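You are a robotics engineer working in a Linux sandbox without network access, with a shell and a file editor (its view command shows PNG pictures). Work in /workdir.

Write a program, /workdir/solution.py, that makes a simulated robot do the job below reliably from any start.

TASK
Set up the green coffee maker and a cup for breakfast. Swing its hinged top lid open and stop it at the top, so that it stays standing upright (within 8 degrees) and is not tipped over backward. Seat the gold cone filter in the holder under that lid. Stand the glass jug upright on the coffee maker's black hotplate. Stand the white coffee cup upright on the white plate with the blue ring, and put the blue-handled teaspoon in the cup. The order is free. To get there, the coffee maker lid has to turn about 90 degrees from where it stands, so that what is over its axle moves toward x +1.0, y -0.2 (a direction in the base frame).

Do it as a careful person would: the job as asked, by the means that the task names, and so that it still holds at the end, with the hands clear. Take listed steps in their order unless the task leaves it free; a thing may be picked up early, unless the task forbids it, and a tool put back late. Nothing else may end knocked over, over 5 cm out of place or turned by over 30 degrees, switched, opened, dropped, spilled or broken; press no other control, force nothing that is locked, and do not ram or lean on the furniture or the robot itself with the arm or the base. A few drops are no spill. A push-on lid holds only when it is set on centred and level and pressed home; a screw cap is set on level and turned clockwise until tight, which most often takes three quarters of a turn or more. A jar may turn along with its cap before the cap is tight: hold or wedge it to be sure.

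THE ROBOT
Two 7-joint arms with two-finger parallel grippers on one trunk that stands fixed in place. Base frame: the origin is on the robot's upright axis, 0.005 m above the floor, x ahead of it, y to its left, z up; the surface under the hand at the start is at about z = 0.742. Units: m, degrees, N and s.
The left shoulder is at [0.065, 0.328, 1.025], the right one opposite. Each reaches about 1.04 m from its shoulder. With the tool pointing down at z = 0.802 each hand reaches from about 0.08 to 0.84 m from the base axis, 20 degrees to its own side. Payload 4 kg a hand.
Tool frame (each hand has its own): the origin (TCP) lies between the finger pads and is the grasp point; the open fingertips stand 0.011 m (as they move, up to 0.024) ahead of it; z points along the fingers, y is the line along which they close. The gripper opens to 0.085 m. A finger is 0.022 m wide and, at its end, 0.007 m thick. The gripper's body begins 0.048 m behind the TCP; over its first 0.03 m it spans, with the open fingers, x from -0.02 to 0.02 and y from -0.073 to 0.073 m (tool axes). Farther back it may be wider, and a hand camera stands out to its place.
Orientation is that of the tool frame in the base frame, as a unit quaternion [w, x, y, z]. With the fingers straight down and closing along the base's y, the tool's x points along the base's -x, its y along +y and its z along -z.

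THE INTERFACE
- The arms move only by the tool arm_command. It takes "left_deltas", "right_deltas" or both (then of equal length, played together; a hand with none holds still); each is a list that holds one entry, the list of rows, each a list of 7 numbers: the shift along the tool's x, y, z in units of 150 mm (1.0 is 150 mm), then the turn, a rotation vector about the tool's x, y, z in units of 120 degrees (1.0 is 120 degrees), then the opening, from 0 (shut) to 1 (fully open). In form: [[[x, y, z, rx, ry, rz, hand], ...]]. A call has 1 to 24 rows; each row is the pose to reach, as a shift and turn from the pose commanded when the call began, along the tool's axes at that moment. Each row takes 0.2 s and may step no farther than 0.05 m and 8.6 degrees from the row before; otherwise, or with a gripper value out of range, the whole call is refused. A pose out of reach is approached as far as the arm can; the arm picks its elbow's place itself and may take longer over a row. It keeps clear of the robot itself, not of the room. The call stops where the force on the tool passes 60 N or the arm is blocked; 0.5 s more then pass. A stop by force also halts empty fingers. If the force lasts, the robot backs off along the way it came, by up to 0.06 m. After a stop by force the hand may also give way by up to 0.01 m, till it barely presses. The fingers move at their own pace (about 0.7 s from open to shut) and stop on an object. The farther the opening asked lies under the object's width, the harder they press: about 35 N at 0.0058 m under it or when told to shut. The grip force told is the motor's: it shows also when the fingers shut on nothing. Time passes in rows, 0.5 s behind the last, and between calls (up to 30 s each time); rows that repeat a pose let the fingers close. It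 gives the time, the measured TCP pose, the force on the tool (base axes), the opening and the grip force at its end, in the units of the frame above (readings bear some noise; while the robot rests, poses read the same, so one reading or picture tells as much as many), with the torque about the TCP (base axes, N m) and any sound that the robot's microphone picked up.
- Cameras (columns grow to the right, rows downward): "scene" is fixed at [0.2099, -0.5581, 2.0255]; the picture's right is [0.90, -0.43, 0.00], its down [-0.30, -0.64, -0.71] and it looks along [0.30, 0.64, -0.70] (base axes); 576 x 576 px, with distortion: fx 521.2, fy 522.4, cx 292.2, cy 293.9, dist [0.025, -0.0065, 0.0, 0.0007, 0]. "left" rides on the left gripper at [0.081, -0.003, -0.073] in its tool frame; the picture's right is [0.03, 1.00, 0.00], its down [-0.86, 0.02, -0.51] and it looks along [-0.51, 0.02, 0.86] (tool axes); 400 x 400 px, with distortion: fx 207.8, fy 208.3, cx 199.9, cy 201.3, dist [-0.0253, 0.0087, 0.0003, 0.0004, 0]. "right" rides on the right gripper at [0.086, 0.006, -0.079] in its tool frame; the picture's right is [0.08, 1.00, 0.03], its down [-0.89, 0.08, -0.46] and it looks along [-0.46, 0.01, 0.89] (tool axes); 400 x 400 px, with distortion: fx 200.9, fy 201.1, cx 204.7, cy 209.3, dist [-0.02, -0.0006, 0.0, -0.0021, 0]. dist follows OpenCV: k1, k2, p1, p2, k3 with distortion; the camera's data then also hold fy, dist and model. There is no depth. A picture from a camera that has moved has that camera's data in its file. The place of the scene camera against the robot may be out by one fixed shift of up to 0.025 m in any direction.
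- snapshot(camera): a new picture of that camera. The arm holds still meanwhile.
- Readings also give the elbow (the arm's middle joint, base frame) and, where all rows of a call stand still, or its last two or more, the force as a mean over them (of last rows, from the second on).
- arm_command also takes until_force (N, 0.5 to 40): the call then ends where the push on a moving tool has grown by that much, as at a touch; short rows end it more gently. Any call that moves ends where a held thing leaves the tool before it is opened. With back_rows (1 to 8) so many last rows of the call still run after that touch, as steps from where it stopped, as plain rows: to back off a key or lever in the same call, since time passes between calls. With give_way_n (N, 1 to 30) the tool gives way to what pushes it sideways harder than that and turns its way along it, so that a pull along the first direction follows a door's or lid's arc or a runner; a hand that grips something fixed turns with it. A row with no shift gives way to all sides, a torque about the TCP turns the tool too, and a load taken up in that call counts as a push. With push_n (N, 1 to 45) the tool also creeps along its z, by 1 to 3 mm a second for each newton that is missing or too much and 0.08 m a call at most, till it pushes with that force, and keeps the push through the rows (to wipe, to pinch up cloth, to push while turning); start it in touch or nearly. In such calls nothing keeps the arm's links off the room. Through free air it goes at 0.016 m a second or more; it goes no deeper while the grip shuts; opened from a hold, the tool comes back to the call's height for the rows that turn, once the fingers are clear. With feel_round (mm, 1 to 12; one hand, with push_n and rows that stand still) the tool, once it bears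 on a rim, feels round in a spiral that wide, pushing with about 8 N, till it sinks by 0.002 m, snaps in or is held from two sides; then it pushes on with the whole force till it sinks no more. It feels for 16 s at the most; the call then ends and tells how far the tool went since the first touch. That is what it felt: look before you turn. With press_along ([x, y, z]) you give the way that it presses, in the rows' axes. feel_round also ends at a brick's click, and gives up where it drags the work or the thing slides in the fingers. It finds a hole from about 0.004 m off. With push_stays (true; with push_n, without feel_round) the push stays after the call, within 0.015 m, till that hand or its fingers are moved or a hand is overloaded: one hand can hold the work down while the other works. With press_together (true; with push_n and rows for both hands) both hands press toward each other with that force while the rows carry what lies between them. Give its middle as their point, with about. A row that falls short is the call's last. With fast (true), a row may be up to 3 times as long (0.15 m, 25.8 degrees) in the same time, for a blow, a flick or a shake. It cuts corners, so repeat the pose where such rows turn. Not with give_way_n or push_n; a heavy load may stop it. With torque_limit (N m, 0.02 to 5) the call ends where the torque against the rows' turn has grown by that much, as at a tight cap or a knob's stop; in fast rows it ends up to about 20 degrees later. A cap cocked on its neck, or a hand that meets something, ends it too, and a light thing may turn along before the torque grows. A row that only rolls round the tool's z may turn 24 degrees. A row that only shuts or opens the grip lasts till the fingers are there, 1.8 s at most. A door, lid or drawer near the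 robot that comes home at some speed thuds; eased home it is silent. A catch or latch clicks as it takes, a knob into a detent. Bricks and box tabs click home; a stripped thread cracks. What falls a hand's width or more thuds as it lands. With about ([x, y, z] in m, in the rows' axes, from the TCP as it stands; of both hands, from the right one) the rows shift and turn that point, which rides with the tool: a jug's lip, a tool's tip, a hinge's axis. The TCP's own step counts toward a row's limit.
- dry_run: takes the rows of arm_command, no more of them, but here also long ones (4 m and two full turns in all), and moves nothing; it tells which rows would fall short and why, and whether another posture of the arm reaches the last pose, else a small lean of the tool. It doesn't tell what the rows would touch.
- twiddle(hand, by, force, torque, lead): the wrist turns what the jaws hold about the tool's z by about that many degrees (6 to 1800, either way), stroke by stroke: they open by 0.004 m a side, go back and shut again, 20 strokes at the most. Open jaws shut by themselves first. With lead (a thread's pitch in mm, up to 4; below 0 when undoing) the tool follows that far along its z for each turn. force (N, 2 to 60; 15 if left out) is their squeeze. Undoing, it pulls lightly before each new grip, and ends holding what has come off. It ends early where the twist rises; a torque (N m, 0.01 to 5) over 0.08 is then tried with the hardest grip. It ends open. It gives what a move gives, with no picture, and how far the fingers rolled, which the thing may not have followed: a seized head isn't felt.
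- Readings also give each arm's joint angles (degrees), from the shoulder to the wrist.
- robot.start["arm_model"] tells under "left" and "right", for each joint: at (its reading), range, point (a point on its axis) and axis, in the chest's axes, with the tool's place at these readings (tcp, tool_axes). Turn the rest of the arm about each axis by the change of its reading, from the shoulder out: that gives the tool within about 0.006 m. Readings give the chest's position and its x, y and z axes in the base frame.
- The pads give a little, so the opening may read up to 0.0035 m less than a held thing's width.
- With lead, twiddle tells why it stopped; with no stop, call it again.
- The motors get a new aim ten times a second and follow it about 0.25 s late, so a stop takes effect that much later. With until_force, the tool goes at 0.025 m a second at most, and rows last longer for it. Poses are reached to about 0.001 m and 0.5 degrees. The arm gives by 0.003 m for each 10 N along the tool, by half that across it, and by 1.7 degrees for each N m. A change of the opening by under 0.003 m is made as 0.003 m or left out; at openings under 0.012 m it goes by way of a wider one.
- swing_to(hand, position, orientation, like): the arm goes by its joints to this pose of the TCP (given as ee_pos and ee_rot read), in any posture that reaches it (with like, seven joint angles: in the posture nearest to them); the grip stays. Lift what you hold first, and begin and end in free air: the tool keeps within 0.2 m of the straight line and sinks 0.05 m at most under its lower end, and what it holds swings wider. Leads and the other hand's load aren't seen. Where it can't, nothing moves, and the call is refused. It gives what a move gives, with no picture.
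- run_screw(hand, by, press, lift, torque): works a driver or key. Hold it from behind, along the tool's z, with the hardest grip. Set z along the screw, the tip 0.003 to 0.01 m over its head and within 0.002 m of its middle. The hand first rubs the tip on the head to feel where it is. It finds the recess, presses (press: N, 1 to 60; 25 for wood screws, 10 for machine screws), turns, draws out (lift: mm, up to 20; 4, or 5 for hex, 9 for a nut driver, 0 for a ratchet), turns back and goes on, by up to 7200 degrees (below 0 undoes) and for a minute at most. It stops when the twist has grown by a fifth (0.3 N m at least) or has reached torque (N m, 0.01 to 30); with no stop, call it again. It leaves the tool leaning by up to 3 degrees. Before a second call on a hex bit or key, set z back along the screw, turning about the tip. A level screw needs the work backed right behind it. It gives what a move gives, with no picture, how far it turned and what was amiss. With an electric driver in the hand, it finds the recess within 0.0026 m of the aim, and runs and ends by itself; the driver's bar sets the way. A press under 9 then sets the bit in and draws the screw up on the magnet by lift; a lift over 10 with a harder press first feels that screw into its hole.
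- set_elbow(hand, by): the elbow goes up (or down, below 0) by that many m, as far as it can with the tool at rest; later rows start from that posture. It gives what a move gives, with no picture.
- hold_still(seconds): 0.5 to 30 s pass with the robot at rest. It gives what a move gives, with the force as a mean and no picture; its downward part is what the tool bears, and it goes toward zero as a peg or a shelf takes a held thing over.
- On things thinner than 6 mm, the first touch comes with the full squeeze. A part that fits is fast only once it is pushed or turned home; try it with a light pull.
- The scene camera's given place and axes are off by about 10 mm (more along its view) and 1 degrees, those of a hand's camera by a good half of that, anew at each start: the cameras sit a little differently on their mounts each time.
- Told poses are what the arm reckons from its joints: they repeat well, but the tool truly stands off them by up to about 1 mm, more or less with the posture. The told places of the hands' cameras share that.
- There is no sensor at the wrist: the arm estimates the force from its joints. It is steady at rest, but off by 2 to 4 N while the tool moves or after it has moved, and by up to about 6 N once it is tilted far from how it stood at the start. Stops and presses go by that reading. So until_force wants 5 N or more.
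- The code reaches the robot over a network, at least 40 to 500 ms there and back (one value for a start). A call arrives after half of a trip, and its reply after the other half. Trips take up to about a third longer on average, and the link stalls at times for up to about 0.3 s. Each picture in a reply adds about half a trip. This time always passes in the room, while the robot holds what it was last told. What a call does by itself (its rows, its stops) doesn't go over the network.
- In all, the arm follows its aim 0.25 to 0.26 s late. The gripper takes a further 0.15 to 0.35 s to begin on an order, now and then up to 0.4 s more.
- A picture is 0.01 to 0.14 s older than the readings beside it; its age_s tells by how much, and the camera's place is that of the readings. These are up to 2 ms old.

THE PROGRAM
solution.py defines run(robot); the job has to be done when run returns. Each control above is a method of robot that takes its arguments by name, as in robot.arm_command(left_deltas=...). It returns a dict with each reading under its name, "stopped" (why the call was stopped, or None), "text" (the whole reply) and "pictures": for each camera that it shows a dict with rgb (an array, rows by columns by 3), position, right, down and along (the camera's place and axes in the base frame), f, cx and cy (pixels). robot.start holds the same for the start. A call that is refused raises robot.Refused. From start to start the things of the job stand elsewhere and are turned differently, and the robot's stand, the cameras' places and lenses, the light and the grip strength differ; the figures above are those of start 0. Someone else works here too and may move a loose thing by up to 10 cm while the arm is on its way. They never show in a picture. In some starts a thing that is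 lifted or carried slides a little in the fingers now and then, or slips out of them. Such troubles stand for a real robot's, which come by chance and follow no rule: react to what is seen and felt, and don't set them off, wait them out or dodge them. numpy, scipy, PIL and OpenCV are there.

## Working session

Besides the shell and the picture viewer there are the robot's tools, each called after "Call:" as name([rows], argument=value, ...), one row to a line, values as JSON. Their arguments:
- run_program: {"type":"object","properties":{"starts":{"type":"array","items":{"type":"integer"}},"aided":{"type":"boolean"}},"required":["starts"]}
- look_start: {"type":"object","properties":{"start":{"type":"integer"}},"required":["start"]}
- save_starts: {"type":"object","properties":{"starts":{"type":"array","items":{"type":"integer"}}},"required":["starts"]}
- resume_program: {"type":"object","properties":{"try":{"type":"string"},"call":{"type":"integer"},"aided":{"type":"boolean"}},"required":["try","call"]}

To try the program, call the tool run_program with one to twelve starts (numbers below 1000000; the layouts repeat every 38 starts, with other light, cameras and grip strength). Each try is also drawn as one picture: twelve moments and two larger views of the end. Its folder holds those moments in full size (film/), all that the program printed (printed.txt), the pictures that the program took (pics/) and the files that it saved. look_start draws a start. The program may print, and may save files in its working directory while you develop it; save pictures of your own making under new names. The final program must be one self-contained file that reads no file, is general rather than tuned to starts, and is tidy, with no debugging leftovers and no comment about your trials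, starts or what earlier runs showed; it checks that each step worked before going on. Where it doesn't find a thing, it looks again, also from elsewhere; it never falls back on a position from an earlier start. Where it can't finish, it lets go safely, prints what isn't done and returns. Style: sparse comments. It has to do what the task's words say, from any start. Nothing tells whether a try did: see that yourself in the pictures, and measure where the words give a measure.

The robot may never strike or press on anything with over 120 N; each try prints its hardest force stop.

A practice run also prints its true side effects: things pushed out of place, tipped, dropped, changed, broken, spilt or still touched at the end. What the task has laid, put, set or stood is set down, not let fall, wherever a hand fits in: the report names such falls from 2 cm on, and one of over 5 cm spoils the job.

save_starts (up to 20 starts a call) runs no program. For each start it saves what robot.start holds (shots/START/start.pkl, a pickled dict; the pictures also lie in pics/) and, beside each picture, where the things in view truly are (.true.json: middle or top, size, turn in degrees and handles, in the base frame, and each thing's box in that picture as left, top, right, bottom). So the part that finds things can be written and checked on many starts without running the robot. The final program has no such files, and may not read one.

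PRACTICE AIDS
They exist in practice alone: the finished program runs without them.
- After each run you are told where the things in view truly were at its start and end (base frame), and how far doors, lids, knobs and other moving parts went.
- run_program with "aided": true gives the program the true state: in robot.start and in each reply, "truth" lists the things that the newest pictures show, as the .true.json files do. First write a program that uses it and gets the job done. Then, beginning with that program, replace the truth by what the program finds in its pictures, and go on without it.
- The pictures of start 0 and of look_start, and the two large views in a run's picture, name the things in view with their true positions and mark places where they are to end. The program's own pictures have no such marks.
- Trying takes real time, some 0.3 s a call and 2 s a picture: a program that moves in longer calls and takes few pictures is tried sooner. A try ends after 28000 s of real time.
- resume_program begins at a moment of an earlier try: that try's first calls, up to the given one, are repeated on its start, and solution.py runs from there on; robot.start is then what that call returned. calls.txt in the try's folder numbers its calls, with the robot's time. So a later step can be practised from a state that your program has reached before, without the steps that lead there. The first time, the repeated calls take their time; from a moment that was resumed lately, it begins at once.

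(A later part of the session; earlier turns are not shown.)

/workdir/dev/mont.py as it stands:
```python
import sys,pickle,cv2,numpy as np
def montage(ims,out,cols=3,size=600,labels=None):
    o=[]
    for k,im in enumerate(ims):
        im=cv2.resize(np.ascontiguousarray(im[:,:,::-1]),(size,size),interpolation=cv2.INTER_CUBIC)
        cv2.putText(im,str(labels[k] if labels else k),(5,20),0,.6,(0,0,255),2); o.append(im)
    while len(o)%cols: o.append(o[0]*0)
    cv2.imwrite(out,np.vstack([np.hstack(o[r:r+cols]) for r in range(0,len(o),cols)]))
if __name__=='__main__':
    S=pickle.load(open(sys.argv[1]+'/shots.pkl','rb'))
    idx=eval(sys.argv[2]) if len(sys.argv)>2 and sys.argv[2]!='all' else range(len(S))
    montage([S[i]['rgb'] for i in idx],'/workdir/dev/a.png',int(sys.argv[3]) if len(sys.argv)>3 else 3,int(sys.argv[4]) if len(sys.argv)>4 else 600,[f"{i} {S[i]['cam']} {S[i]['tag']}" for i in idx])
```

Call:
run_program(starts=[76,77,78,79,80,81,82,83,84,85,86,87], aided=true)

```text
start 76: the program ran to its end; ended at 370 s after 226 calls; force stops 0; side effects: none; picture: runs/018_start76/film.png
truly, at the start (base frame, m): coffee maker lid middle [0.665, 0.072, 1.208], turned to -0.0 degrees (shut 0.0, open 100.0); coffee filter middle [0.38, -0.137, 0.949], turned 175.0 degrees; coffee jug middle [0.42, 0.251, 0.965], turned 145.0 degrees; coffee maker hotplate top [0.617, 0.08, 0.925], turned -99.0 degrees; coffee cup middle [0.679, -0.098, 0.921], turned 38.0 degrees; side plate middle [0.418, 0.052, 0.905], turned -79.0 degrees; teaspoon middle [0.597, -0.169, 0.899], turned 9.0 degrees; coffee cup1 top [0.668, -0.106, 0.899], turned 38.0 degrees; hob plus key middle [0.394, 0.421, 0.867], slid to -0.0 (shut 0.0, open 0.002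); hob minus key middle [0.399, 0.471, 0.867], slid to -0.0 (shut 0.0, open 0.002); small front ring key middle [0.407, 0.56, 0.867], slid to -0.0 (shut 0.0, open 0.002); large back ring key middle [0.413, 0.622, 0.867], slid to -0.0 (shut 0.0, open 0.002); oven temperature dial middle [0.331, 0.463, 0.763], turned to 0.0 degrees (shut 0.0, open 300.0); tap spout middle [0.679, -0.537, 0.988], turned to 0.0 degrees (shut -20.0, open 75.0); coffee maker switch middle [0.53, 0.041, 0.911], turned to -10.0 degrees (shut -10.0, open 10.0); coffee maker middle [0.665, 0.072, 1.048], turned -99.0 degrees
truly, at the end (base frame, m): coffee maker lid middle [0.796, 0.051, 1.339], turned to 89.7 degrees (shut 0.0, open 100.0); coffee filter middle [0.616, 0.081, 1.141], turned 180.0 degrees; coffee jug middle [0.601, 0.099, 0.995], turned 127.0 degrees; coffee maker hotplate top [0.617, 0.08, 0.925], turned -99.0 degrees; coffee cup middle [0.427, 0.06, 0.929], turned 38.0 degrees; side plate middle [0.418, 0.052, 0.905], turned -79.0 degrees; teaspoon middle [0.398, 0.07, 0.957], turned -45.0 degrees; coffee cup1 top [0.417, 0.052, 0.907], turned 38.0 degrees; hob minus key middle [0.399, 0.471, 0.867], slid to -0.0 (shut 0.0, open 0.002)
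truly, parts that move: coffee maker lid turns from 0 (shut) to 100 (open) degrees: -0 at the start, -0 to 89.7 on the way, 89.7 at the end; hob plus key slides from 0 (shut) to 2 (open) mm: -0 at the start, -0 to -0 on the way, -0 at the end; hob minus key slides from 0 (shut) to 2 (open) mm: -0 at the start, -0 to -0 on the way, -0 at the end; small front ring key slides from 0 (shut) to 2 (open) mm: -0 at the start, -0 to -0 on the way, -0 at the end; large back ring key slides from 0 (shut) to 2 (open) mm: -0 at the start, -0 to -0 on the way, -0 at the end; oven temperature dial turns from 0 (shut) to 300 (open) degrees: 0 at the start, 0 to 0 on the way, 0 at the end; tap spout turns from -20 (shut) to 75 (open) degrees: 0 at the start, 0 to 0 on the way, 0 at the end; coffee maker switch turns from -10 (shut) to 10 (open) degrees: -10 at the start, -10 to -10 on the way, -10 at the end
175 ROWS right False [ 20.  30. -46.  68. -56. -56.  83.] [-24.  28. -80. 100. -36. -52.  61.]
242 ROWS left False [  -6.   20.  -70.   76. -122.  -75.  117.] [  1.   0. -35.  87. -89. -26.  97.]
244 ROWS left False [-23.   1. -59.  86. -88. -27.  97.] [  8. -20.   1.  98. -55.  23.  77.]
311 spoon: the spoon has been moved
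369 All done.

start 77: the program ran to its end; ended at 387 s after 207 calls; force stops 0; side effects: none; picture: runs/018_start77/film.png
truly, at the start (base frame, m): coffee maker lid middle [0.673, 0.062, 1.223], turned to -0.0 degrees (shut 0.0, open 100.0); coffee filter middle [0.439, -0.177, 0.963], turned -87.0 degrees; coffee jug middle [0.432, 0.242, 0.979], turned -38.0 degrees; coffee maker hotplate top [0.624, 0.071, 0.939], turned -100.0 degrees; coffee cup middle [0.6, -0.096, 0.939], turned 138.0 degrees; side plate middle [0.404, 0.041, 0.921], turned -102.0 degrees; teaspoon middle [0.594, -0.197, 0.914], turned -19.0 degrees; hob plus key middle [0.407, 0.416, 0.882], slid to -0.0 (shut 0.0, open 0.002); hob minus key middle [0.413, 0.466, 0.882], slid to -0.0 (shut 0.0, open 0.002); small front ring key middle [0.422, 0.554, 0.882], slid to -0.0 (shut 0.0, open 0.002); oven temperature dial middle [0.344, 0.459, 0.778], turned to 0.0 degrees (shut 0.0, open 300.0); large back ring key middle [0.429, 0.616, 0.882], slid to -0.0 (shut 0.0, open 0.002); tap spout middle [0.677, -0.546, 1.002], turned to 0.0 degrees (shut -20.0, open 75.0); coffee maker switch middle [0.536, 0.033, 0.925], turned to -10.0 degrees (shut -10.0, open 10.0); small back ring key middle [0.435, 0.677, 0.882], slid to -0.0 (shut 0.0, open 0.002); coffee maker middle [0.673, 0.062, 1.062], turned -100.0 degrees
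truly, at the end (base frame, m): coffee maker lid middle [0.803, 0.039, 1.353], turned to 89.8 degrees (shut 0.0, open 100.0); coffee filter middle [0.624, 0.071, 1.155], turned -45.0 degrees; coffee jug middle [0.61, 0.091, 1.009], turned 126.0 degrees; coffee maker hotplate top [0.624, 0.071, 0.939], turned -100.0 degrees; coffee cup middle [0.392, 0.05, 0.948], turned 142.0 degrees; side plate middle [0.404, 0.041, 0.921], turned -102.0 degrees; teaspoon middle [0.376, 0.057, 0.981], turned -26.0 degrees; coffee cup1 top [0.404, 0.041, 0.923], turned 142.0 degrees; hob plus key middle [0.407, 0.416, 0.882], slid to -0.0 (shut 0.0, open 0.002); hob minus key middle [0.413, 0.466, 0.882], slid to -0.0 (shut 0.0, open 0.002); small front ring key middle [0.422, 0.554, 0.882], slid to -0.0 (shut 0.0, open 0.002)
truly, parts that move: coffee maker lid turns from 0 (shut) to 100 (open) degrees: -0 at the start, -0 to 89.8 on the way, 89.8 at the end; hob plus key slides from 0 (shut) to 2 (open) mm: -0 at the start, -0 to -0 on the way, -0 at the end; hob minus key slides from 0 (shut) to 2 (open) mm: -0 at the start, -0 to -0 on the way, -0 at the end; small front ring key slides from 0 (shut) to 2 (open) mm: -0 at the start, -0 to -0 on the way, -0 at the end; oven temperature dial turns from 0 (shut) to 300 (open) degrees: 0 at the start, 0 to 0 on the way, 0 at the end; large back ring key slides from 0 (shut) to 2 (open) mm: -0 at the start, -0 to -0 on the way, -0 at the end; tap spout turns from -20 (shut) to 75 (open) degrees: 0 at the start, 0 to 0 on the way, 0 at the end; coffee maker switch turns from -10 (shut) to 10 (open) degrees: -10 at the start, -10 to -10 on the way, -10 at the end
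206 ROWS right False [ 37.  25. -14.  65. -70. -44.  80.] [ 46.   6.   7.  99. -33. -42.  41.]
386 All done.

start 78: the program ran to its end; ended at 330 s after 219 calls; force stops 0; side effects: none; picture: runs/018_start78/film.png
truly, at the start (base frame, m): coffee maker lid middle [0.649, 0.199, 1.213], turned to -0.0 degrees (shut 0.0, open 100.0); coffee filter middle [0.426, -0.059, 0.954], turned -79.0 degrees; filter holder top [0.596, 0.197, 1.092], turned -88.0 degrees; coffee jug middle [0.397, 0.293, 0.97], turned -7.0 degrees; coffee maker hotplate top [0.6, 0.197, 0.93], turned -88.0 degrees; coffee cup middle [0.65, 0.022, 0.926], turned -88.0 degrees; side plate middle [0.405, 0.099, 0.91], turned -100.0 degrees; teaspoon middle [0.587, -0.015, 0.904], turned 91.0 degrees; coffee cup1 top [0.65, 0.035, 0.904], turned -88.0 degrees; hob plus key middle [0.316, 0.49, 0.872], slid to -0.0 (shut 0.0, open 0.002); coffee maker switch middle [0.522, 0.143, 0.916], turned to -10.0 degrees (shut -10.0, open 10.0); hob minus key middle [0.311, 0.539, 0.872], slid to -0.0 (shut 0.0, open 0.002); coffee maker middle [0.649, 0.199, 1.053], turned -88.0 degrees; small front ring key middle [0.302, 0.628, 0.872], slid to -0.0 (shut 0.0, open 0.002); oven temperature dial middle [0.245, 0.519, 0.768], turned to 0.0 degrees (shut 0.0, open 300.0); tap spout middle [0.78, -0.396, 0.993], turned to 0.0 degrees (shut -20.0, open 75.0)
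truly, at the end (base frame, m): coffee maker lid middle [0.782, 0.203, 1.344], turned to 90.0 degrees (shut 0.0, open 100.0); coffee filter middle [0.599, 0.199, 1.146], turned -30.0 degrees; coffee jug middle [0.586, 0.218, 1.0], turned 123.0 degrees; coffee maker hotplate top [0.6, 0.197, 0.93], turned -88.0 degrees; coffee cup middle [0.406, 0.087, 0.935], turned -88.0 degrees; side plate middle [0.405, 0.099, 0.91], turned -100.0 degrees; teaspoon middle [0.428, 0.085, 0.963], turned 151.0 degrees; coffee cup1 top [0.405, 0.1, 0.912], turned -88.0 degrees; hob plus key middle [0.316, 0.49, 0.872], slid to -0.0 (shut 0.0, open 0.002); hob minus key middle [0.311, 0.539, 0.872], slid to -0.0 (shut 0.0, open 0.002)
truly, parts that move: coffee maker lid turns from 0 (shut) to 100 (open) degrees: -0 at the start, -0 to 90 on the way, 90 at the end; hob plus key slides from 0 (shut) to 2 (open) mm: -0 at the start, -0 to -0 on the way, -0 at the end; coffee maker switch turns from -10 (shut) to 10 (open) degrees: -10 at the start, -10 to -10 on the way, -10 at the end; hob minus key slides from 0 (shut) to 2 (open) mm: -0 at the start, -0 to -0 on the way, -0 at the end; small front ring key slides from 0 (shut) to 2 (open) mm: -0 at the start, -0 to -0 on the way, -0 at the end; oven temperature dial turns from 0 (shut) to 300 (open) degrees: 0 at the start, 0 to 0 on the way, 0 at the end; tap spout turns from -20 (shut) to 75 (open) degrees: 0 at the start, 0 to 0 on the way, 0 at the end; large back ring key slides from 0 (shut) to 2 (open) mm: -0 at the start, -0 to -0 on the way, -0 at the end
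100 jug: the jug has been moved
181 ROWS right False [ 32.  40. -49.  51. -55. -50.  94.] [ -5.  37. -74.  86. -34. -48.  70.]
330 All done.

start 79: the program ran to its end; ended at 447 s after 302 calls; force stops 0; side effects: none; picture: runs/018_start79/film.png
truly, at the start (base frame, m): coffee maker lid middle [0.71, 0.128, 1.211], turned to -0.0 degrees (shut 0.0, open 100.0); coffee filter middle [0.454, -0.135, 0.952], turned -86.0 degrees; filter holder top [0.657, 0.131, 1.09], turned -93.0 degrees; coffee jug middle [0.426, 0.259, 0.968], turned 18.0 degrees; coffee maker hotplate top [0.661, 0.13, 0.928], turned -93.0 degrees; coffee cup middle [0.673, -0.113, 0.927], turned -75.0 degrees; side plate middle [0.452, 0.071, 0.909], turned -97.0 degrees; teaspoon middle [0.773, -0.112, 0.902], turned -70.0 degrees; coffee cup1 top [0.669, -0.099, 0.902], turned -75.0 degrees; hob plus key middle [0.405, 0.448, 0.87], slid to -0.0 (shut 0.0, open 0.002); hob minus key middle [0.404, 0.498, 0.87], slid to -0.0 (shut 0.0, open 0.002); small front ring key middle [0.403, 0.587, 0.87], slid to -0.0 (shut 0.0, open 0.002); coffee maker switch middle [0.578, 0.083, 0.914], turned to -10.0 degrees (shut -10.0, open 10.0); oven temperature dial middle [0.337, 0.483, 0.766], turned to 0.0 degrees (shut 0.0, open 300.0); large back ring key middle [0.402, 0.649, 0.87], slid to -0.0 (shut 0.0, open 0.002); coffee maker middle [0.709, 0.127, 1.051], turned -93.0 degrees
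truly, at the end (base frame, m): coffee maker lid middle [0.842, 0.12, 1.342], turned to 89.7 degrees (shut 0.0, open 100.0); coffee filter middle [0.661, 0.132, 1.144], turned -44.0 degrees; coffee jug middle [0.644, 0.151, 0.998], turned 132.0 degrees; coffee maker hotplate top [0.661, 0.13, 0.928], turned -93.0 degrees; coffee cup middle [0.457, 0.056, 0.936], turned -72.0 degrees; side plate middle [0.452, 0.071, 0.909], turned -97.0 degrees; teaspoon middle [0.443, 0.098, 0.966], turned -76.0 degrees; coffee cup1 top [0.453, 0.07, 0.911], turned -72.0 degrees; hob plus key middle [0.405, 0.448, 0.87], slid to -0.0 (shut 0.0, open 0.002); hob minus key middle [0.404, 0.498, 0.87], slid to -0.0 (shut 0.0, open 0.002)
truly, parts that move: coffee maker lid turns from 0 (shut) to 100 (open) degrees: -0 at the start, -0 to 89.7 on the way, 89.7 at the end; hob plus key slides from 0 (shut) to 2 (open) mm: -0 at the start, -0 to -0 on the way, -0 at the end; hob minus key slides from 0 (shut) to 2 (open) mm: -0 at the start, -0 to -0 on the way, -0 at the end; small front ring key slides from 0 (shut) to 2 (open) mm: -0 at the start, -0 to -0 on the way, -0 at the end; coffee maker switch turns from -10 (shut) to 10 (open) degrees: -10 at the start, -10 to -10 on the way, -10 at the end; oven temperature dial turns from 0 (shut) to 300 (open) degrees: 0 at the start, 0 to 0 on the way, 0 at the end; large back ring key slides from 0 (shut) to 2 (open) mm: -0 at the start, -0 to -0 on the way, -0 at the end; tap spout turns from -20 (shut) to 75 (open) degrees: 0 at the start, 0 to 0 on the way, 0 at the end
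118 jug: it has slipped out of the fingers
196 ROWS right False [ 26.  38. -44.  52. -57. -47.  90.] [-11.  37. -72.  87. -35. -46.  69.]
276 cup: it has slipped out of the fingers
387 spoon: it has slipped out of the fingers
447 All done.

start 80: the program ran to its end; ended at 334 s after 179 calls; force stops 0; side effects: none; picture: runs/018_start80/film.png
truly, at the start (base frame, m): coffee maker lid middle [0.678, 0.025, 1.219], turned to -0.0 degrees (shut 0.0, open 100.0); coffee filter middle [0.401, -0.179, 0.959], turned -89.0 degrees; coffee jug middle [0.409, 0.19, 0.975], turned -117.0 degrees; coffee maker hotplate top [0.63, 0.034, 0.935], turned -100.0 degrees; coffee cup middle [0.593, -0.144, 0.933], turned -105.0 degrees; side plate middle [0.43, 0.017, 0.916], turned -89.0 degrees; teaspoon middle [0.667, -0.242, 0.911], turned 85.0 degrees; coffee cup1 top [0.597, -0.131, 0.909], turned -105.0 degrees; hob plus key middle [0.415, 0.38, 0.878], slid to -0.0 (shut 0.0, open 0.002); hob minus key middle [0.42, 0.429, 0.878], slid to -0.0 (shut 0.0, open 0.002); small front ring key middle [0.43, 0.518, 0.878], slid to -0.0 (shut 0.0, open 0.002); large back ring key middle [0.437, 0.58, 0.878], slid to -0.0 (shut 0.0, open 0.002); oven temperature dial middle [0.352, 0.423, 0.774], turned to 0.0 degrees (shut 0.0, open 300.0); small back ring key middle [0.444, 0.641, 0.878], slid to -0.0 (shut 0.0, open 0.002); tap spout middle [0.68, -0.584, 0.998], turned to 0.0 degrees (shut -20.0, open 75.0); washing-up liquid cap middle [0.788, -0.264, 1.088], turned -96.0 degrees
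truly, at the end (base frame, m): coffee maker lid middle [0.808, 0.001, 1.349], turned to 89.6 degrees (shut 0.0, open 100.0); coffee filter middle [0.63, 0.035, 1.151], turned -45.0 degrees; coffee jug middle [0.606, 0.026, 1.005], turned -160.0 degrees; coffee maker hotplate top [0.63, 0.034, 0.935], turned -100.0 degrees; coffee cup middle [0.426, 0.005, 0.941], turned -111.0 degrees; side plate middle [0.43, 0.017, 0.916], turned -89.0 degrees; teaspoon middle [0.45, -0.004, 0.97], turned 124.0 degrees; coffee cup1 top [0.431, 0.018, 0.918], turned -111.0 degrees; hob plus key middle [0.415, 0.38, 0.878], slid to -0.0 (shut 0.0, open 0.002); hob minus key middle [0.42, 0.429, 0.878], slid to -0.0 (shut 0.0, open 0.002); small front ring key middle [0.43, 0.518, 0.878], slid to -0.0 (shut 0.0, open 0.002)
truly, parts that move: coffee maker lid turns from 0 (shut) to 100 (open) degrees: -0 at the start, -0 to 89.6 on the way, 89.6 at the end; hob plus key slides from 0 (shut) to 2 (open) mm: -0 at the start, -0 to -0 on the way, -0 at the end; hob minus key slides from 0 (shut) to 2 (open) mm: -0 at the start, -0 to -0 on the way, -0 at the end; small front ring key slides from 0 (shut) to 2 (open) mm: -0 at the start, -0 to -0 on the way, -0 at the end; large back ring key slides from 0 (shut) to 2 (open) mm: -0 at the start, -0 to -0 on the way, -0 at the end; oven temperature dial turns from 0 (shut) to 300 (open) degrees: 0 at the start, 0 to 0 on the way, 0 at the end; small back ring key slides from 0 (shut) to 2 (open) mm: -0 at the start, -0 to -0 on the way, -0 at the end; tap spout turns from -20 (shut) to 75 (open) degrees: 0 at the start, 0 to 0 on the way, 0 at the end
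155 ROWS right False [ 34.  21. -11.  71. -69. -41.  75.] [ 61.  -3.  21. 102. -39. -41.  52.]
333 All done.

start 81: the program ran to its end; ended at 327 s after 223 calls; force stops 0; side effects: none; picture: runs/018_start81/film.png
truly, at the start (base frame, m): coffee maker lid middle [0.701, 0.181, 1.205], turned to -0.0 degrees (shut 0.0, open 100.0); coffee filter middle [0.447, -0.069, 0.946], turned -62.0 degrees; coffee jug middle [0.434, 0.284, 0.962], turned 12.0 degrees; coffee maker hotplate top [0.652, 0.18, 0.922], turned -90.0 degrees; coffee cup middle [0.711, 0.022, 0.918], turned -7.0 degrees; side plate middle [0.45, 0.092, 0.902], turned -73.0 degrees; teaspoon middle [0.612, -0.029, 0.896], turned 111.0 degrees; coffee cup1 top [0.698, 0.024, 0.896], turned -7.0 degrees; hob plus key middle [0.376, 0.48, 0.864], slid to -0.0 (shut 0.0, open 0.002); hob minus key middle [0.372, 0.53, 0.864], slid to -0.0 (shut 0.0, open 0.002); coffee maker switch middle [0.572, 0.128, 0.908], turned to -10.0 degrees (shut -10.0, open 10.0); small front ring key middle [0.366, 0.619, 0.864], slid to -0.0 (shut 0.0, open 0.002); coffee maker middle [0.701, 0.18, 1.045], turned -90.0 degrees; oven temperature dial middle [0.306, 0.511, 0.76], turned to 0.0 degrees (shut 0.0, open 300.0)
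truly, at the end (base frame, m): coffee maker lid middle [0.833, 0.181, 1.336], turned to 89.6 degrees (shut 0.0, open 100.0); coffee filter middle [0.651, 0.181, 1.138], turned -30.0 degrees; coffee jug middle [0.639, 0.201, 0.992], turned 121.0 degrees; coffee maker hotplate top [0.652, 0.18, 0.922], turned -90.0 degrees; coffee cup middle [0.463, 0.09, 0.926], turned -7.0 degrees; side plate middle [0.45, 0.092, 0.902], turned -73.0 degrees; teaspoon middle [0.473, 0.079, 0.953], turned 151.0 degrees; coffee cup1 top [0.451, 0.092, 0.904], turned -7.0 degrees; hob plus key middle [0.376, 0.48, 0.864], slid to -0.0 (shut 0.0, open 0.002); hob minus key middle [0.372, 0.53, 0.864], slid to -0.0 (shut 0.0, open 0.002)
truly, parts that move: coffee maker lid turns from 0 (shut) to 100 (open) degrees: -0 at the start, -0 to 89.6 on the way, 89.6 at the end; hob plus key slides from 0 (shut) to 2 (open) mm: -0 at the start, -0 to -0 on the way, -0 at the end; hob minus key slides from 0 (shut) to 2 (open) mm: -0 at the start, -0 to -0 on the way, -0 at the end; coffee maker switch turns from -10 (shut) to 10 (open) degrees: -10 at the start, -10 to -10 on the way, -10 at the end; small front ring key slides from 0 (shut) to 2 (open) mm: -0 at the start, -0 to -0 on the way, -0 at the end; oven temperature dial turns from 0 (shut) to 300 (open) degrees: 0 at the start, 0 to 0 on the way, 0 at the end; large back ring key slides from 0 (shut) to 2 (open) mm: -0 at the start, -0 to -0 on the way, -0 at the end; tap spout turns from -20 (shut) to 75 (open) degrees: 0 at the start, 0 to 0 on the way, 0 at the end
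169 ROWS right False [ 20.  38. -47.  55. -54. -31.  86.] [ -9.  38. -70.  86. -32. -38.  67.]
278 spoon: the spoon has been moved
326 All done.

start 82: the program ran to its end; ended at 302 s after 175 calls; force stops 0; side effects: none; picture: runs/018_start82/film.png
truly, at the start (base frame, m): coffee maker lid middle [0.66, 0.133, 1.206], turned to -0.0 degrees (shut 0.0, open 100.0); coffee filter middle [0.494, -0.111, 0.946], turned 180.0 degrees; coffee jug middle [0.354, 0.239, 0.962], turned 90.0 degrees; coffee maker hotplate top [0.611, 0.131, 0.922], turned -88.0 degrees; coffee cup middle [0.741, -0.047, 0.922], turned 113.0 degrees; side plate middle [0.409, 0.05, 0.904], turned -94.0 degrees; teaspoon middle [0.615, -0.037, 0.897], turned 62.0 degrees; coffee cup1 top [0.747, -0.061, 0.897], turned 113.0 degrees; hob plus key middle [0.325, 0.421, 0.865], slid to -0.0 (shut 0.0, open 0.002); hob minus key middle [0.319, 0.47, 0.865], slid to -0.0 (shut 0.0, open 0.002); small front ring key middle [0.309, 0.559, 0.865], slid to -0.0 (shut 0.0, open 0.002); coffee maker switch middle [0.533, 0.075, 0.908], turned to -10.0 degrees (shut -10.0, open 10.0); large back ring key middle [0.302, 0.62, 0.865], slid to -0.0 (shut 0.0, open 0.002); coffee maker middle [0.66, 0.133, 1.045], turned -88.0 degrees; oven temperature dial middle [0.254, 0.449, 0.761], turned to 0.0 degrees (shut 0.0, open 300.0); small back ring key middle [0.295, 0.682, 0.865], slid to -0.0 (shut 0.0, open 0.002)
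truly, at the end (base frame, m): coffee maker lid middle [0.792, 0.138, 1.336], turned to 89.5 degrees (shut 0.0, open 100.0); coffee filter middle [0.611, 0.131, 1.138], turned 180.0 degrees; coffee jug middle [0.598, 0.15, 0.992], turned 123.0 degrees; coffee maker hotplate top [0.611, 0.131, 0.922], turned -88.0 degrees; coffee cup middle [0.403, 0.064, 0.931], turned 113.0 degrees; side plate middle [0.409, 0.05, 0.904], turned -94.0 degrees; teaspoon middle [0.431, 0.028, 0.963], turned 129.0 degrees; coffee cup1 top [0.409, 0.05, 0.906], turned 113.0 degrees; hob plus key middle [0.325, 0.421, 0.865], slid to -0.0 (shut 0.0, open 0.002); hob minus key middle [0.319, 0.47, 0.865], slid to -0.0 (shut 0.0, open 0.002); small front ring key middle [0.309, 0.559, 0.865], slid to -0.0 (shut 0.0, open 0.002)
truly, parts that move: coffee maker lid turns from 0 (shut) to 100 (open) degrees: -0 at the start, -0 to 89.5 on the way, 89.5 at the end; hob plus key slides from 0 (shut) to 2 (open) mm: -0 at the start, -0 to -0 on the way, -0 at the end; hob minus key slides from 0 (shut) to 2 (open) mm: -0 at the start, -0 to -0 on the way, -0 at the end; small front ring key slides from 0 (shut) to 2 (open) mm: -0 at the start, -0 to -0 on the way, -0 at the end; coffee maker switch turns from -10 (shut) to 10 (open) degrees: -10 at the start, -10 to -10 on the way, -10 at the end; large back ring key slides from 0 (shut) to 2 (open) mm: -0 at the start, -0 to -0 on the way, -0 at the end; oven temperature dial turns from 0 (shut) to 300 (open) degrees: 0 at the start, 0 to 0 on the way, 0 at the end; small back ring key slides from 0 (shut) to 2 (open) mm: -0 at the start, -0 to -0 on the way, -0 at the end
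141 ROWS right False [ 20.  33. -50.  65. -54. -46.  84.] [-21.  25. -70.  95. -15. -45.  40.]
302 All done.

start 83: the program ran to its end; ended at 363 s after 224 calls; force stops 0; side effects: none; picture: runs/018_start83/film.png
truly, at the start (base frame, m): coffee maker lid middle [0.658, 0.061, 1.223], turned to -0.0 degrees (shut 0.0, open 100.0); coffee filter middle [0.434, -0.178, 0.963], turned -77.0 degrees; coffee jug middle [0.375, 0.183, 0.979], turned -177.0 degrees; coffee maker hotplate top [0.609, 0.063, 0.939], turned -92.0 degrees; coffee cup middle [0.688, -0.11, 0.939], turned -12.0 degrees; side plate middle [0.399, -0.004, 0.921], turned -75.0 degrees; teaspoon middle [0.549, -0.179, 0.915], turned 100.0 degrees; coffee cup1 top [0.674, -0.107, 0.914], turned -12.0 degrees; hob plus key middle [0.348, 0.376, 0.881], slid to -0.0 (shut 0.0, open 0.002); hob minus key middle [0.346, 0.426, 0.881], slid to -0.0 (shut 0.0, open 0.002); small front ring key middle [0.344, 0.515, 0.881], slid to -0.0 (shut 0.0, open 0.002); large back ring key middle [0.342, 0.577, 0.881], slid to -0.0 (shut 0.0, open 0.002); oven temperature dial middle [0.279, 0.41, 0.777], turned to 0.0 degrees (shut 0.0, open 300.0); small back ring key middle [0.34, 0.639, 0.881], slid to -0.0 (shut 0.0, open 0.002); washing-up liquid cap middle [0.762, -0.212, 1.092], turned -53.0 degrees; coffee maker switch middle [0.527, 0.014, 0.925], turned to -10.0 degrees (shut -10.0, open 10.0)
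truly, at the end (base frame, m): coffee maker lid middle [0.791, 0.055, 1.353], turned to 89.8 degrees (shut 0.0, open 100.0); coffee filter middle [0.609, 0.064, 1.155], turned -45.0 degrees; coffee jug middle [0.597, 0.084, 1.009], turned 118.0 degrees; coffee maker hotplate top [0.609, 0.063, 0.939], turned -92.0 degrees; coffee cup middle [0.413, -0.009, 0.948], turned -16.0 degrees; side plate middle [0.399, -0.004, 0.921], turned -75.0 degrees; teaspoon middle [0.414, -0.034, 0.98], turned 114.0 degrees; coffee cup1 top [0.399, -0.005, 0.923], turned -16.0 degrees; hob plus key middle [0.348, 0.376, 0.881], slid to -0.0 (shut 0.0, open 0.002); hob minus key middle [0.346, 0.426, 0.881], slid to -0.0 (shut 0.0, open 0.002); small front ring key middle [0.344, 0.515, 0.881], slid to -0.0 (shut 0.0, open 0.002)
truly, parts that move: coffee maker lid turns from 0 (shut) to 100 (open) degrees: -0 at the start, -0 to 89.8 on the way, 89.8 at the end; hob plus key slides from 0 (shut) to 2 (open) mm: -0 at the start, -0 to -0 on the way, -0 at the end; hob minus key slides from 0 (shut) to 2 (open) mm: -0 at the start, -0 to -0 on the way, -0 at the end; small front ring key slides from 0 (shut) to 2 (open) mm: -0 at the start, -0 to -0 on the way, -0 at the end; large back ring key slides from 0 (shut) to 2 (open) mm: -0 at the start, -0 to -0 on the way, -0 at the end; oven temperature dial turns from 0 (shut) to 300 (open) degrees: 0 at the start, 0 to 0 on the way, 0 at the end; small back ring key slides from 0 (shut) to 2 (open) mm: -0 at the start, -0 to -0 on the way, -0 at the end; coffee maker switch turns from -10 (shut) to 10 (open) degrees: -10 at the start, -10 to -10 on the way, -10 at the end
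141 ROWS right False [ 54. -53.  35. 106.  10.  66.  23.] [ 49. -34.  20. 107. -11.  33.  32.]
177 ROWS right False [ 10.  29. -57.  71. -55. -49.  84.] [-37.  28. -84.  99. -20. -42.  47.]
253 cup: the cup has been moved
362 All done.

start 84: the program ran to its end; ended at 342 s after 208 calls; force stops 0; side effects: none; picture: runs/018_start84/film.png
truly, at the start (base frame, m): coffee maker lid middle [0.662, 0.071, 1.218], turned to -0.0 degrees (shut 0.0, open 100.0); coffee filter middle [0.403, -0.127, 0.958], turned -94.0 degrees; coffee jug middle [0.404, 0.218, 0.974], turned -3.0 degrees; coffee maker hotplate top [0.614, 0.08, 0.934], turned -101.0 degrees; coffee cup middle [0.649, -0.087, 0.933], turned -114.0 degrees; side plate middle [0.407, 0.041, 0.916], turned -98.0 degrees; teaspoon middle [0.556, -0.165, 0.909], turned 11.0 degrees; coffee cup1 top [0.654, -0.074, 0.909], turned -114.0 degrees; hob plus key middle [0.401, 0.429, 0.877], slid to -0.0 (shut 0.0, open 0.002); hob minus key middle [0.407, 0.478, 0.877], slid to -0.0 (shut 0.0, open 0.002); small front ring key middle [0.418, 0.567, 0.877], slid to -0.0 (shut 0.0, open 0.002); tap spout middle [0.658, -0.537, 0.997], turned to 0.0 degrees (shut -20.0, open 75.0); oven temperature dial middle [0.339, 0.472, 0.772], turned to 0.0 degrees (shut 0.0, open 300.0); coffee maker switch middle [0.525, 0.045, 0.92], turned to -10.0 degrees (shut -10.0, open 10.0); large back ring key middle [0.426, 0.628, 0.877], slid to -0.0 (shut 0.0, open 0.002); washing-up liquid cap middle [0.762, -0.217, 1.087], turned -115.0 degrees
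truly, at the end (base frame, m): coffee maker lid middle [0.792, 0.047, 1.348], turned to 89.6 degrees (shut 0.0, open 100.0); coffee filter middle [0.613, 0.081, 1.15], turned -135.0 degrees; coffee jug middle [0.6, 0.102, 1.004], turned 125.0 degrees; coffee maker hotplate top [0.614, 0.08, 0.934], turned -101.0 degrees; coffee cup middle [0.401, 0.027, 0.942], turned -115.0 degrees; side plate middle [0.407, 0.041, 0.916], turned -98.0 degrees; teaspoon middle [0.38, 0.056, 0.973], turned -23.0 degrees; coffee cup1 top [0.407, 0.04, 0.917], turned -115.0 degrees; hob plus key middle [0.401, 0.429, 0.877], slid to -0.0 (shut 0.0, open 0.002); hob minus key middle [0.407, 0.478, 0.877], slid to -0.0 (shut 0.0, open 0.002)
truly, parts that move: coffee maker lid turns from 0 (shut) to 100 (open) degrees: -0 at the start, -0 to 89.6 on the way, 89.6 at the end; hob plus key slides from 0 (shut) to 2 (open) mm: -0 at the start, -0 to -0 on the way, -0 at the end; hob minus key slides from 0 (shut) to 2 (open) mm: -0 at the start, -0 to -0 on the way, -0 at the end; small front ring key slides from 0 (shut) to 2 (open) mm: -0 at the start, -0 to -0 on the way, -0 at the end; tap spout turns from -20 (shut) to 75 (open) degrees: 0 at the start, 0 to 0 on the way, 0 at the end; oven temperature dial turns from 0 (shut) to 300 (open) degrees: 0 at the start, 0 to 0 on the way, 0 at the end; coffee maker switch turns from -10 (shut) to 10 (open) degrees: -10 at the start, -10 to -10 on the way, -10 at the end; large back ring key slides from 0 (shut) to 2 (open) mm: -0 at the start, -0 to -0 on the way, -0 at the end
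180 ROWS right False [ 22.  30. -47.  65. -58. -59.  87.] [ 30.  10. -19.  99. -30. -51.  45.]
341 All done.

start 85: the program ran to its end; ended at 310 s after 196 calls; force stops 0; side effects: none; picture: runs/018_start85/film.png
truly, at the start (base frame, m): coffee maker lid middle [0.669, 0.104, 1.22], turned to -0.0 degrees (shut 0.0, open 100.0); coffee filter middle [0.434, -0.117, 0.961], turned -102.0 degrees; coffee jug middle [0.427, 0.244, 0.976], turned 14.0 degrees; coffee maker hotplate top [0.62, 0.106, 0.937], turned -93.0 degrees; coffee cup middle [0.678, -0.051, 0.934], turned 102.0 degrees; side plate middle [0.414, 0.063, 0.917], turned -100.0 degrees; teaspoon middle [0.629, -0.18, 0.911], turned -170.0 degrees; coffee cup1 top [0.68, -0.064, 0.911], turned 102.0 degrees; hob plus key middle [0.359, 0.42, 0.879], slid to -0.0 (shut 0.0, open 0.002); hob minus key middle [0.358, 0.47, 0.879], slid to -0.0 (shut 0.0, open 0.002); small front ring key middle [0.356, 0.559, 0.879], slid to -0.0 (shut 0.0, open 0.002); large back ring key middle [0.355, 0.621, 0.879], slid to -0.0 (shut 0.0, open 0.002); coffee maker switch middle [0.537, 0.058, 0.922], turned to -10.0 degrees (shut -10.0, open 10.0); oven temperature dial middle [0.291, 0.455, 0.775], turned to 0.0 degrees (shut 0.0, open 300.0); coffee maker middle [0.668, 0.104, 1.059], turned -93.0 degrees; small back ring key middle [0.353, 0.683, 0.879], slid to -0.0 (shut 0.0, open 0.002)
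truly, at the end (base frame, m): coffee maker lid middle [0.8, 0.098, 1.351], turned to 89.5 degrees (shut 0.0, open 100.0); coffee filter middle [0.619, 0.106, 1.153], turned -105.0 degrees; coffee jug middle [0.603, 0.125, 1.006], turned 133.0 degrees; coffee maker hotplate top [0.62, 0.106, 0.937], turned -93.0 degrees; coffee cup middle [0.411, 0.075, 0.942], turned 111.0 degrees; side plate middle [0.414, 0.063, 0.917], turned -100.0 degrees; teaspoon middle [0.629, -0.18, 0.911], turned -170.0 degrees; coffee cup1 top [0.416, 0.062, 0.919], turned 111.0 degrees; hob plus key middle [0.359, 0.42, 0.879], slid to -0.0 (shut 0.0, open 0.002); hob minus key middle [0.358, 0.47, 0.879], slid to -0.0 (shut 0.0, open 0.002); small front ring key middle [0.356, 0.559, 0.879], slid to -0.0 (shut 0.0, open 0.002)
truly, parts that move: coffee maker lid turns from 0 (shut) to 100 (open) degrees: -0 at the start, -0 to 89.5 on the way, 89.5 at the end; hob plus key slides from 0 (shut) to 2 (open) mm: -0 at the start, -0 to -0 on the way, -0 at the end; hob minus key slides from 0 (shut) to 2 (open) mm: -0 at the start, -0 to -0 on the way, -0 at the end; small front ring key slides from 0 (shut) to 2 (open) mm: -0 at the start, -0 to -0 on the way, -0 at the end; large back ring key slides from 0 (shut) to 2 (open) mm: -0 at the start, -0 to -0 on the way, -0 at the end; coffee maker switch turns from -10 (shut) to 10 (open) degrees: -10 at the start, -10 to -10 on the way, -10 at the end; oven temperature dial turns from 0 (shut) to 300 (open) degrees: 0 at the start, 0 to 0 on the way, 0 at the end; small back ring key slides from 0 (shut) to 2 (open) mm: -0 at the start, -0 to -0 on the way, -0 at the end
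180 ROWS right False [ 20.  32. -48.  63. -56. -49.  86.] [-19.  35. -79.  95. -36. -46.  68.]
252 cup: the cup has been moved
300 spoon: no hand can take it from where it is
300 spoon: no hand can take it from where it is
300 spoon: no hand can take it from where it is
300 Not done: the spoon is to be in the cup

start 86: the program ran to its end; ended at 437 s after 293 calls; force stops 0; side effects: none; picture: runs/018_start86/film.png
truly, at the start (base frame, m): coffee maker lid middle [0.653, 0.064, 1.213], turned to -0.0 degrees (shut 0.0, open 100.0); coffee filter middle [0.395, -0.165, 0.954], turned -108.0 degrees; coffee jug middle [0.425, 0.21, 0.97], turned 11.0 degrees; coffee maker hotplate top [0.604, 0.069, 0.93], turned -96.0 degrees; coffee cup middle [0.635, -0.125, 0.927], turned 178.0 degrees; side plate middle [0.413, 0.007, 0.91], turned -90.0 degrees; teaspoon middle [0.635, -0.211, 0.904], turned -159.0 degrees; coffee cup1 top [0.649, -0.125, 0.904], turned 178.0 degrees; hob plus key middle [0.363, 0.398, 0.872], slid to -0.0 (shut 0.0, open 0.002); hob minus key middle [0.365, 0.448, 0.872], slid to -0.0 (shut 0.0, open 0.002); small front ring key middle [0.368, 0.537, 0.872], slid to -0.0 (shut 0.0, open 0.002); large back ring key middle [0.37, 0.599, 0.872], slid to -0.0 (shut 0.0, open 0.002); oven temperature dial middle [0.297, 0.436, 0.768], turned to 0.0 degrees (shut 0.0, open 300.0); coffee maker switch middle [0.519, 0.025, 0.916], turned to -10.0 degrees (shut -10.0, open 10.0); tap spout middle [0.701, -0.543, 0.993], turned to 0.0 degrees (shut -20.0, open 75.0); small back ring key middle [0.372, 0.66, 0.872], slid to -0.0 (shut 0.0, open 0.002)
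truly, at the end (base frame, m): coffee maker lid middle [0.785, 0.05, 1.344], turned to 89.7 degrees (shut 0.0, open 100.0); coffee filter middle [0.601, 0.069, 1.146], turned -135.0 degrees; coffee jug middle [0.594, 0.091, 1.0], turned 115.0 degrees; coffee maker hotplate top [0.604, 0.069, 0.93], turned -96.0 degrees; coffee cup middle [0.399, 0.009, 0.935], turned 171.0 degrees; side plate middle [0.413, 0.007, 0.91], turned -90.0 degrees; teaspoon middle [0.44, 0.014, 0.964], turned -171.0 degrees; coffee cup1 top [0.413, 0.007, 0.912], turned 171.0 degrees; hob plus key middle [0.363, 0.398, 0.872], slid to -0.0 (shut 0.0, open 0.002); hob minus key middle [0.365, 0.448, 0.872], slid to -0.0 (shut 0.0, open 0.002); small front ring key middle [0.368, 0.537, 0.872], slid to -0.0 (shut 0.0, open 0.002)
truly, parts that move: coffee maker lid turns from 0 (shut) to 100 (open) degrees: -0 at the start, -0 to 89.7 on the way, 89.7 at the end; hob plus key slides from 0 (shut) to 2 (open) mm: -0 at the start, -0 to -0 on the way, -0 at the end; hob minus key slides from 0 (shut) to 2 (open) mm: -0 at the start, -0 to -0 on the way, -0 at the end; small front ring key slides from 0 (shut) to 2 (open) mm: -0 at the start, -0 to -0 on the way, -0 at the end; large back ring key slides from 0 (shut) to 2 (open) mm: -0 at the start, -0 to -0 on the way, -0 at the end; oven temperature dial turns from 0 (shut) to 300 (open) degrees: 0 at the start, 0 to 0 on the way, 0 at the end; coffee maker switch turns from -10 (shut) to 10 (open) degrees: -10 at the start, -10 to -10 on the way, -10 at the end; tap spout turns from -20 (shut) to 75 (open) degrees: 0 at the start, 0 to 0 on the way, 0 at the end
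65 jug: the jug has been moved
274 filter: it has slipped out of the fingers
297 filter: it has slipped out of the fingers
436 All done.

start 87: the program ran to its end; ended at 540 s after 322 calls; force stops 0; side effects: none; picture: runs/018_start87/film.png
truly, at the start (base frame, m): coffee maker lid middle [0.678, 0.021, 1.214], turned to -0.0 degrees (shut 0.0, open 100.0); coffee filter middle [0.396, -0.201, 0.955], turned 9.0 degrees; coffee jug middle [0.442, 0.163, 0.971], turned 10.0 degrees; coffee maker hotplate top [0.629, 0.027, 0.931], turned -98.0 degrees; coffee cup middle [0.595, -0.231, 0.929], turned -80.0 degrees; side plate middle [0.428, -0.031, 0.912], turned -110.0 degrees; teaspoon middle [0.703, -0.163, 0.905], turned -130.0 degrees; coffee cup1 top [0.592, -0.217, 0.905], turned -80.0 degrees; hob plus key middle [0.398, 0.363, 0.873], slid to -0.0 (shut 0.0, open 0.002); hob minus key middle [0.401, 0.413, 0.873], slid to -0.0 (shut 0.0, open 0.002); small front ring key middle [0.407, 0.502, 0.873], slid to -0.0 (shut 0.0, open 0.002); large back ring key middle [0.411, 0.564, 0.873], slid to -0.0 (shut 0.0, open 0.002); oven temperature dial middle [0.333, 0.404, 0.769], turned to 0.0 degrees (shut 0.0, open 300.0); small back ring key middle [0.415, 0.626, 0.873], slid to -0.0 (shut 0.0, open 0.002); washing-up liquid cap middle [0.767, -0.247, 1.083], turned -106.0 degrees; coffee maker switch middle [0.543, -0.013, 0.917], turned to -10.0 degrees (shut -10.0, open 10.0)
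truly, at the end (base frame, m): coffee maker lid middle [0.809, 0.003, 1.345], turned to 89.7 degrees (shut 0.0, open 100.0); coffee filter middle [0.627, 0.028, 1.147], turned -15.0 degrees; coffee jug middle [0.619, 0.05, 1.001], turned 113.0 degrees; coffee maker hotplate top [0.629, 0.027, 0.931], turned -98.0 degrees; coffee cup middle [0.428, -0.045, 0.937], turned -86.0 degrees; side plate middle [0.428, -0.031, 0.912], turned -110.0 degrees; teaspoon middle [0.435, -0.004, 0.966], turned -104.0 degrees; coffee cup1 top [0.427, -0.031, 0.914], turned -86.0 degrees; hob plus key middle [0.398, 0.363, 0.873], slid to -0.0 (shut 0.0, open 0.002); hob minus key middle [0.401, 0.413, 0.873], slid to -0.0 (shut 0.0, open 0.002); small front ring key middle [0.407, 0.502, 0.873], slid to -0.0 (shut 0.0, open 0.002)
truly, parts that move: coffee maker lid turns from 0 (shut) to 100 (open) degrees: -0 at the start, -0 to 89.7 on the way, 89.7 at the end; hob plus key slides from 0 (shut) to 2 (open) mm: -0 at the start, -0 to -0 on the way, -0 at the end; hob minus key slides from 0 (shut) to 2 (open) mm: -0 at the start, -0 to -0 on the way, -0 at the end; small front ring key slides from 0 (shut) to 2 (open) mm: -0 at the start, -0 to -0 on the way, -0 at the end; large back ring key slides from 0 (shut) to 2 (open) mm: -0 at the start, -0 to -0 on the way, -0 at the end; oven temperature dial turns from 0 (shut) to 300 (open) degrees: 0 at the start, 0 to 0 on the way, 0 at the end; small back ring key slides from 0 (shut) to 2 (open) mm: -0 at the start, -0 to -0 on the way, -0 at the end; coffee maker switch turns from -10 (shut) to 10 (open) degrees: -10 at the start, -10 to -10 on the way, -10 at the end
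131 jug: it has slipped out of the fingers
266 ROWS right False [ 36.  20.  -4.  74. -66. -35.  69.] [ 63.  -4.  27. 103. -31. -36.  45.]
319 filter: it has slipped out of the fingers
422 cup: it has slipped out of the fingers
539 All done.
```

```bash
cd /workdir/dev && tail -40 ../runs/018_start85/log.txt | cut -c1-170 | grep -v 'plan spoon None' ; grep -c 'plan spoon None' ../runs/018_start85/log.txt; cat sim2.py last.py; python last.py 018_start85
```

```text
 300.5 !! spoon: no hand can take it from where it is
 300.5 see 88-90 mak 0.78 e1 pla 0.92 e0 jug 0.64 e2 fil 0.67 e1 cup 0.63 e2 spo 0.75 e68 0.5s
 300.5 !! Not done: the spoon is to be in the cup
120
# offline planning from a logged scene: run:view
from sim import *
for arg in sys.argv[1:]:
    run,k=arg.split(':'); V=load2(run); v=next(v for v in V if float(v.tag)>=float(k) and hasattr(v,'things'))
    j=setup(int(run.split('start')[1])%38,None); j.things.update(v.things); j.scene.level=v.level; j.scene.set_lid(90); T=time.time()
    print(arg,play(j,['jug','filter','cup','spoon']),'%.0fs'%(time.time()-T))
import sys,pickle,cv2,numpy as np
from mont import montage
ims=[];lab=[]
for a in sys.argv[1:]:
    r,_,t=a.partition('@'); S=pickle.load(open('/workdir/runs/'+r+'/shots.pkl','rb'))
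    c=[(k,s) for k,s in enumerate(S) if s['cam']=='scene' and (not t or float(s['tag'])>=float(t))]; k,s=c[0 if t else -1]
    ims.append(s['rgb'][276:576,130:430]); lab.append(f"{r} {k} t{s['tag']}")
montage(ims,'a.png',3,480,lab)
```

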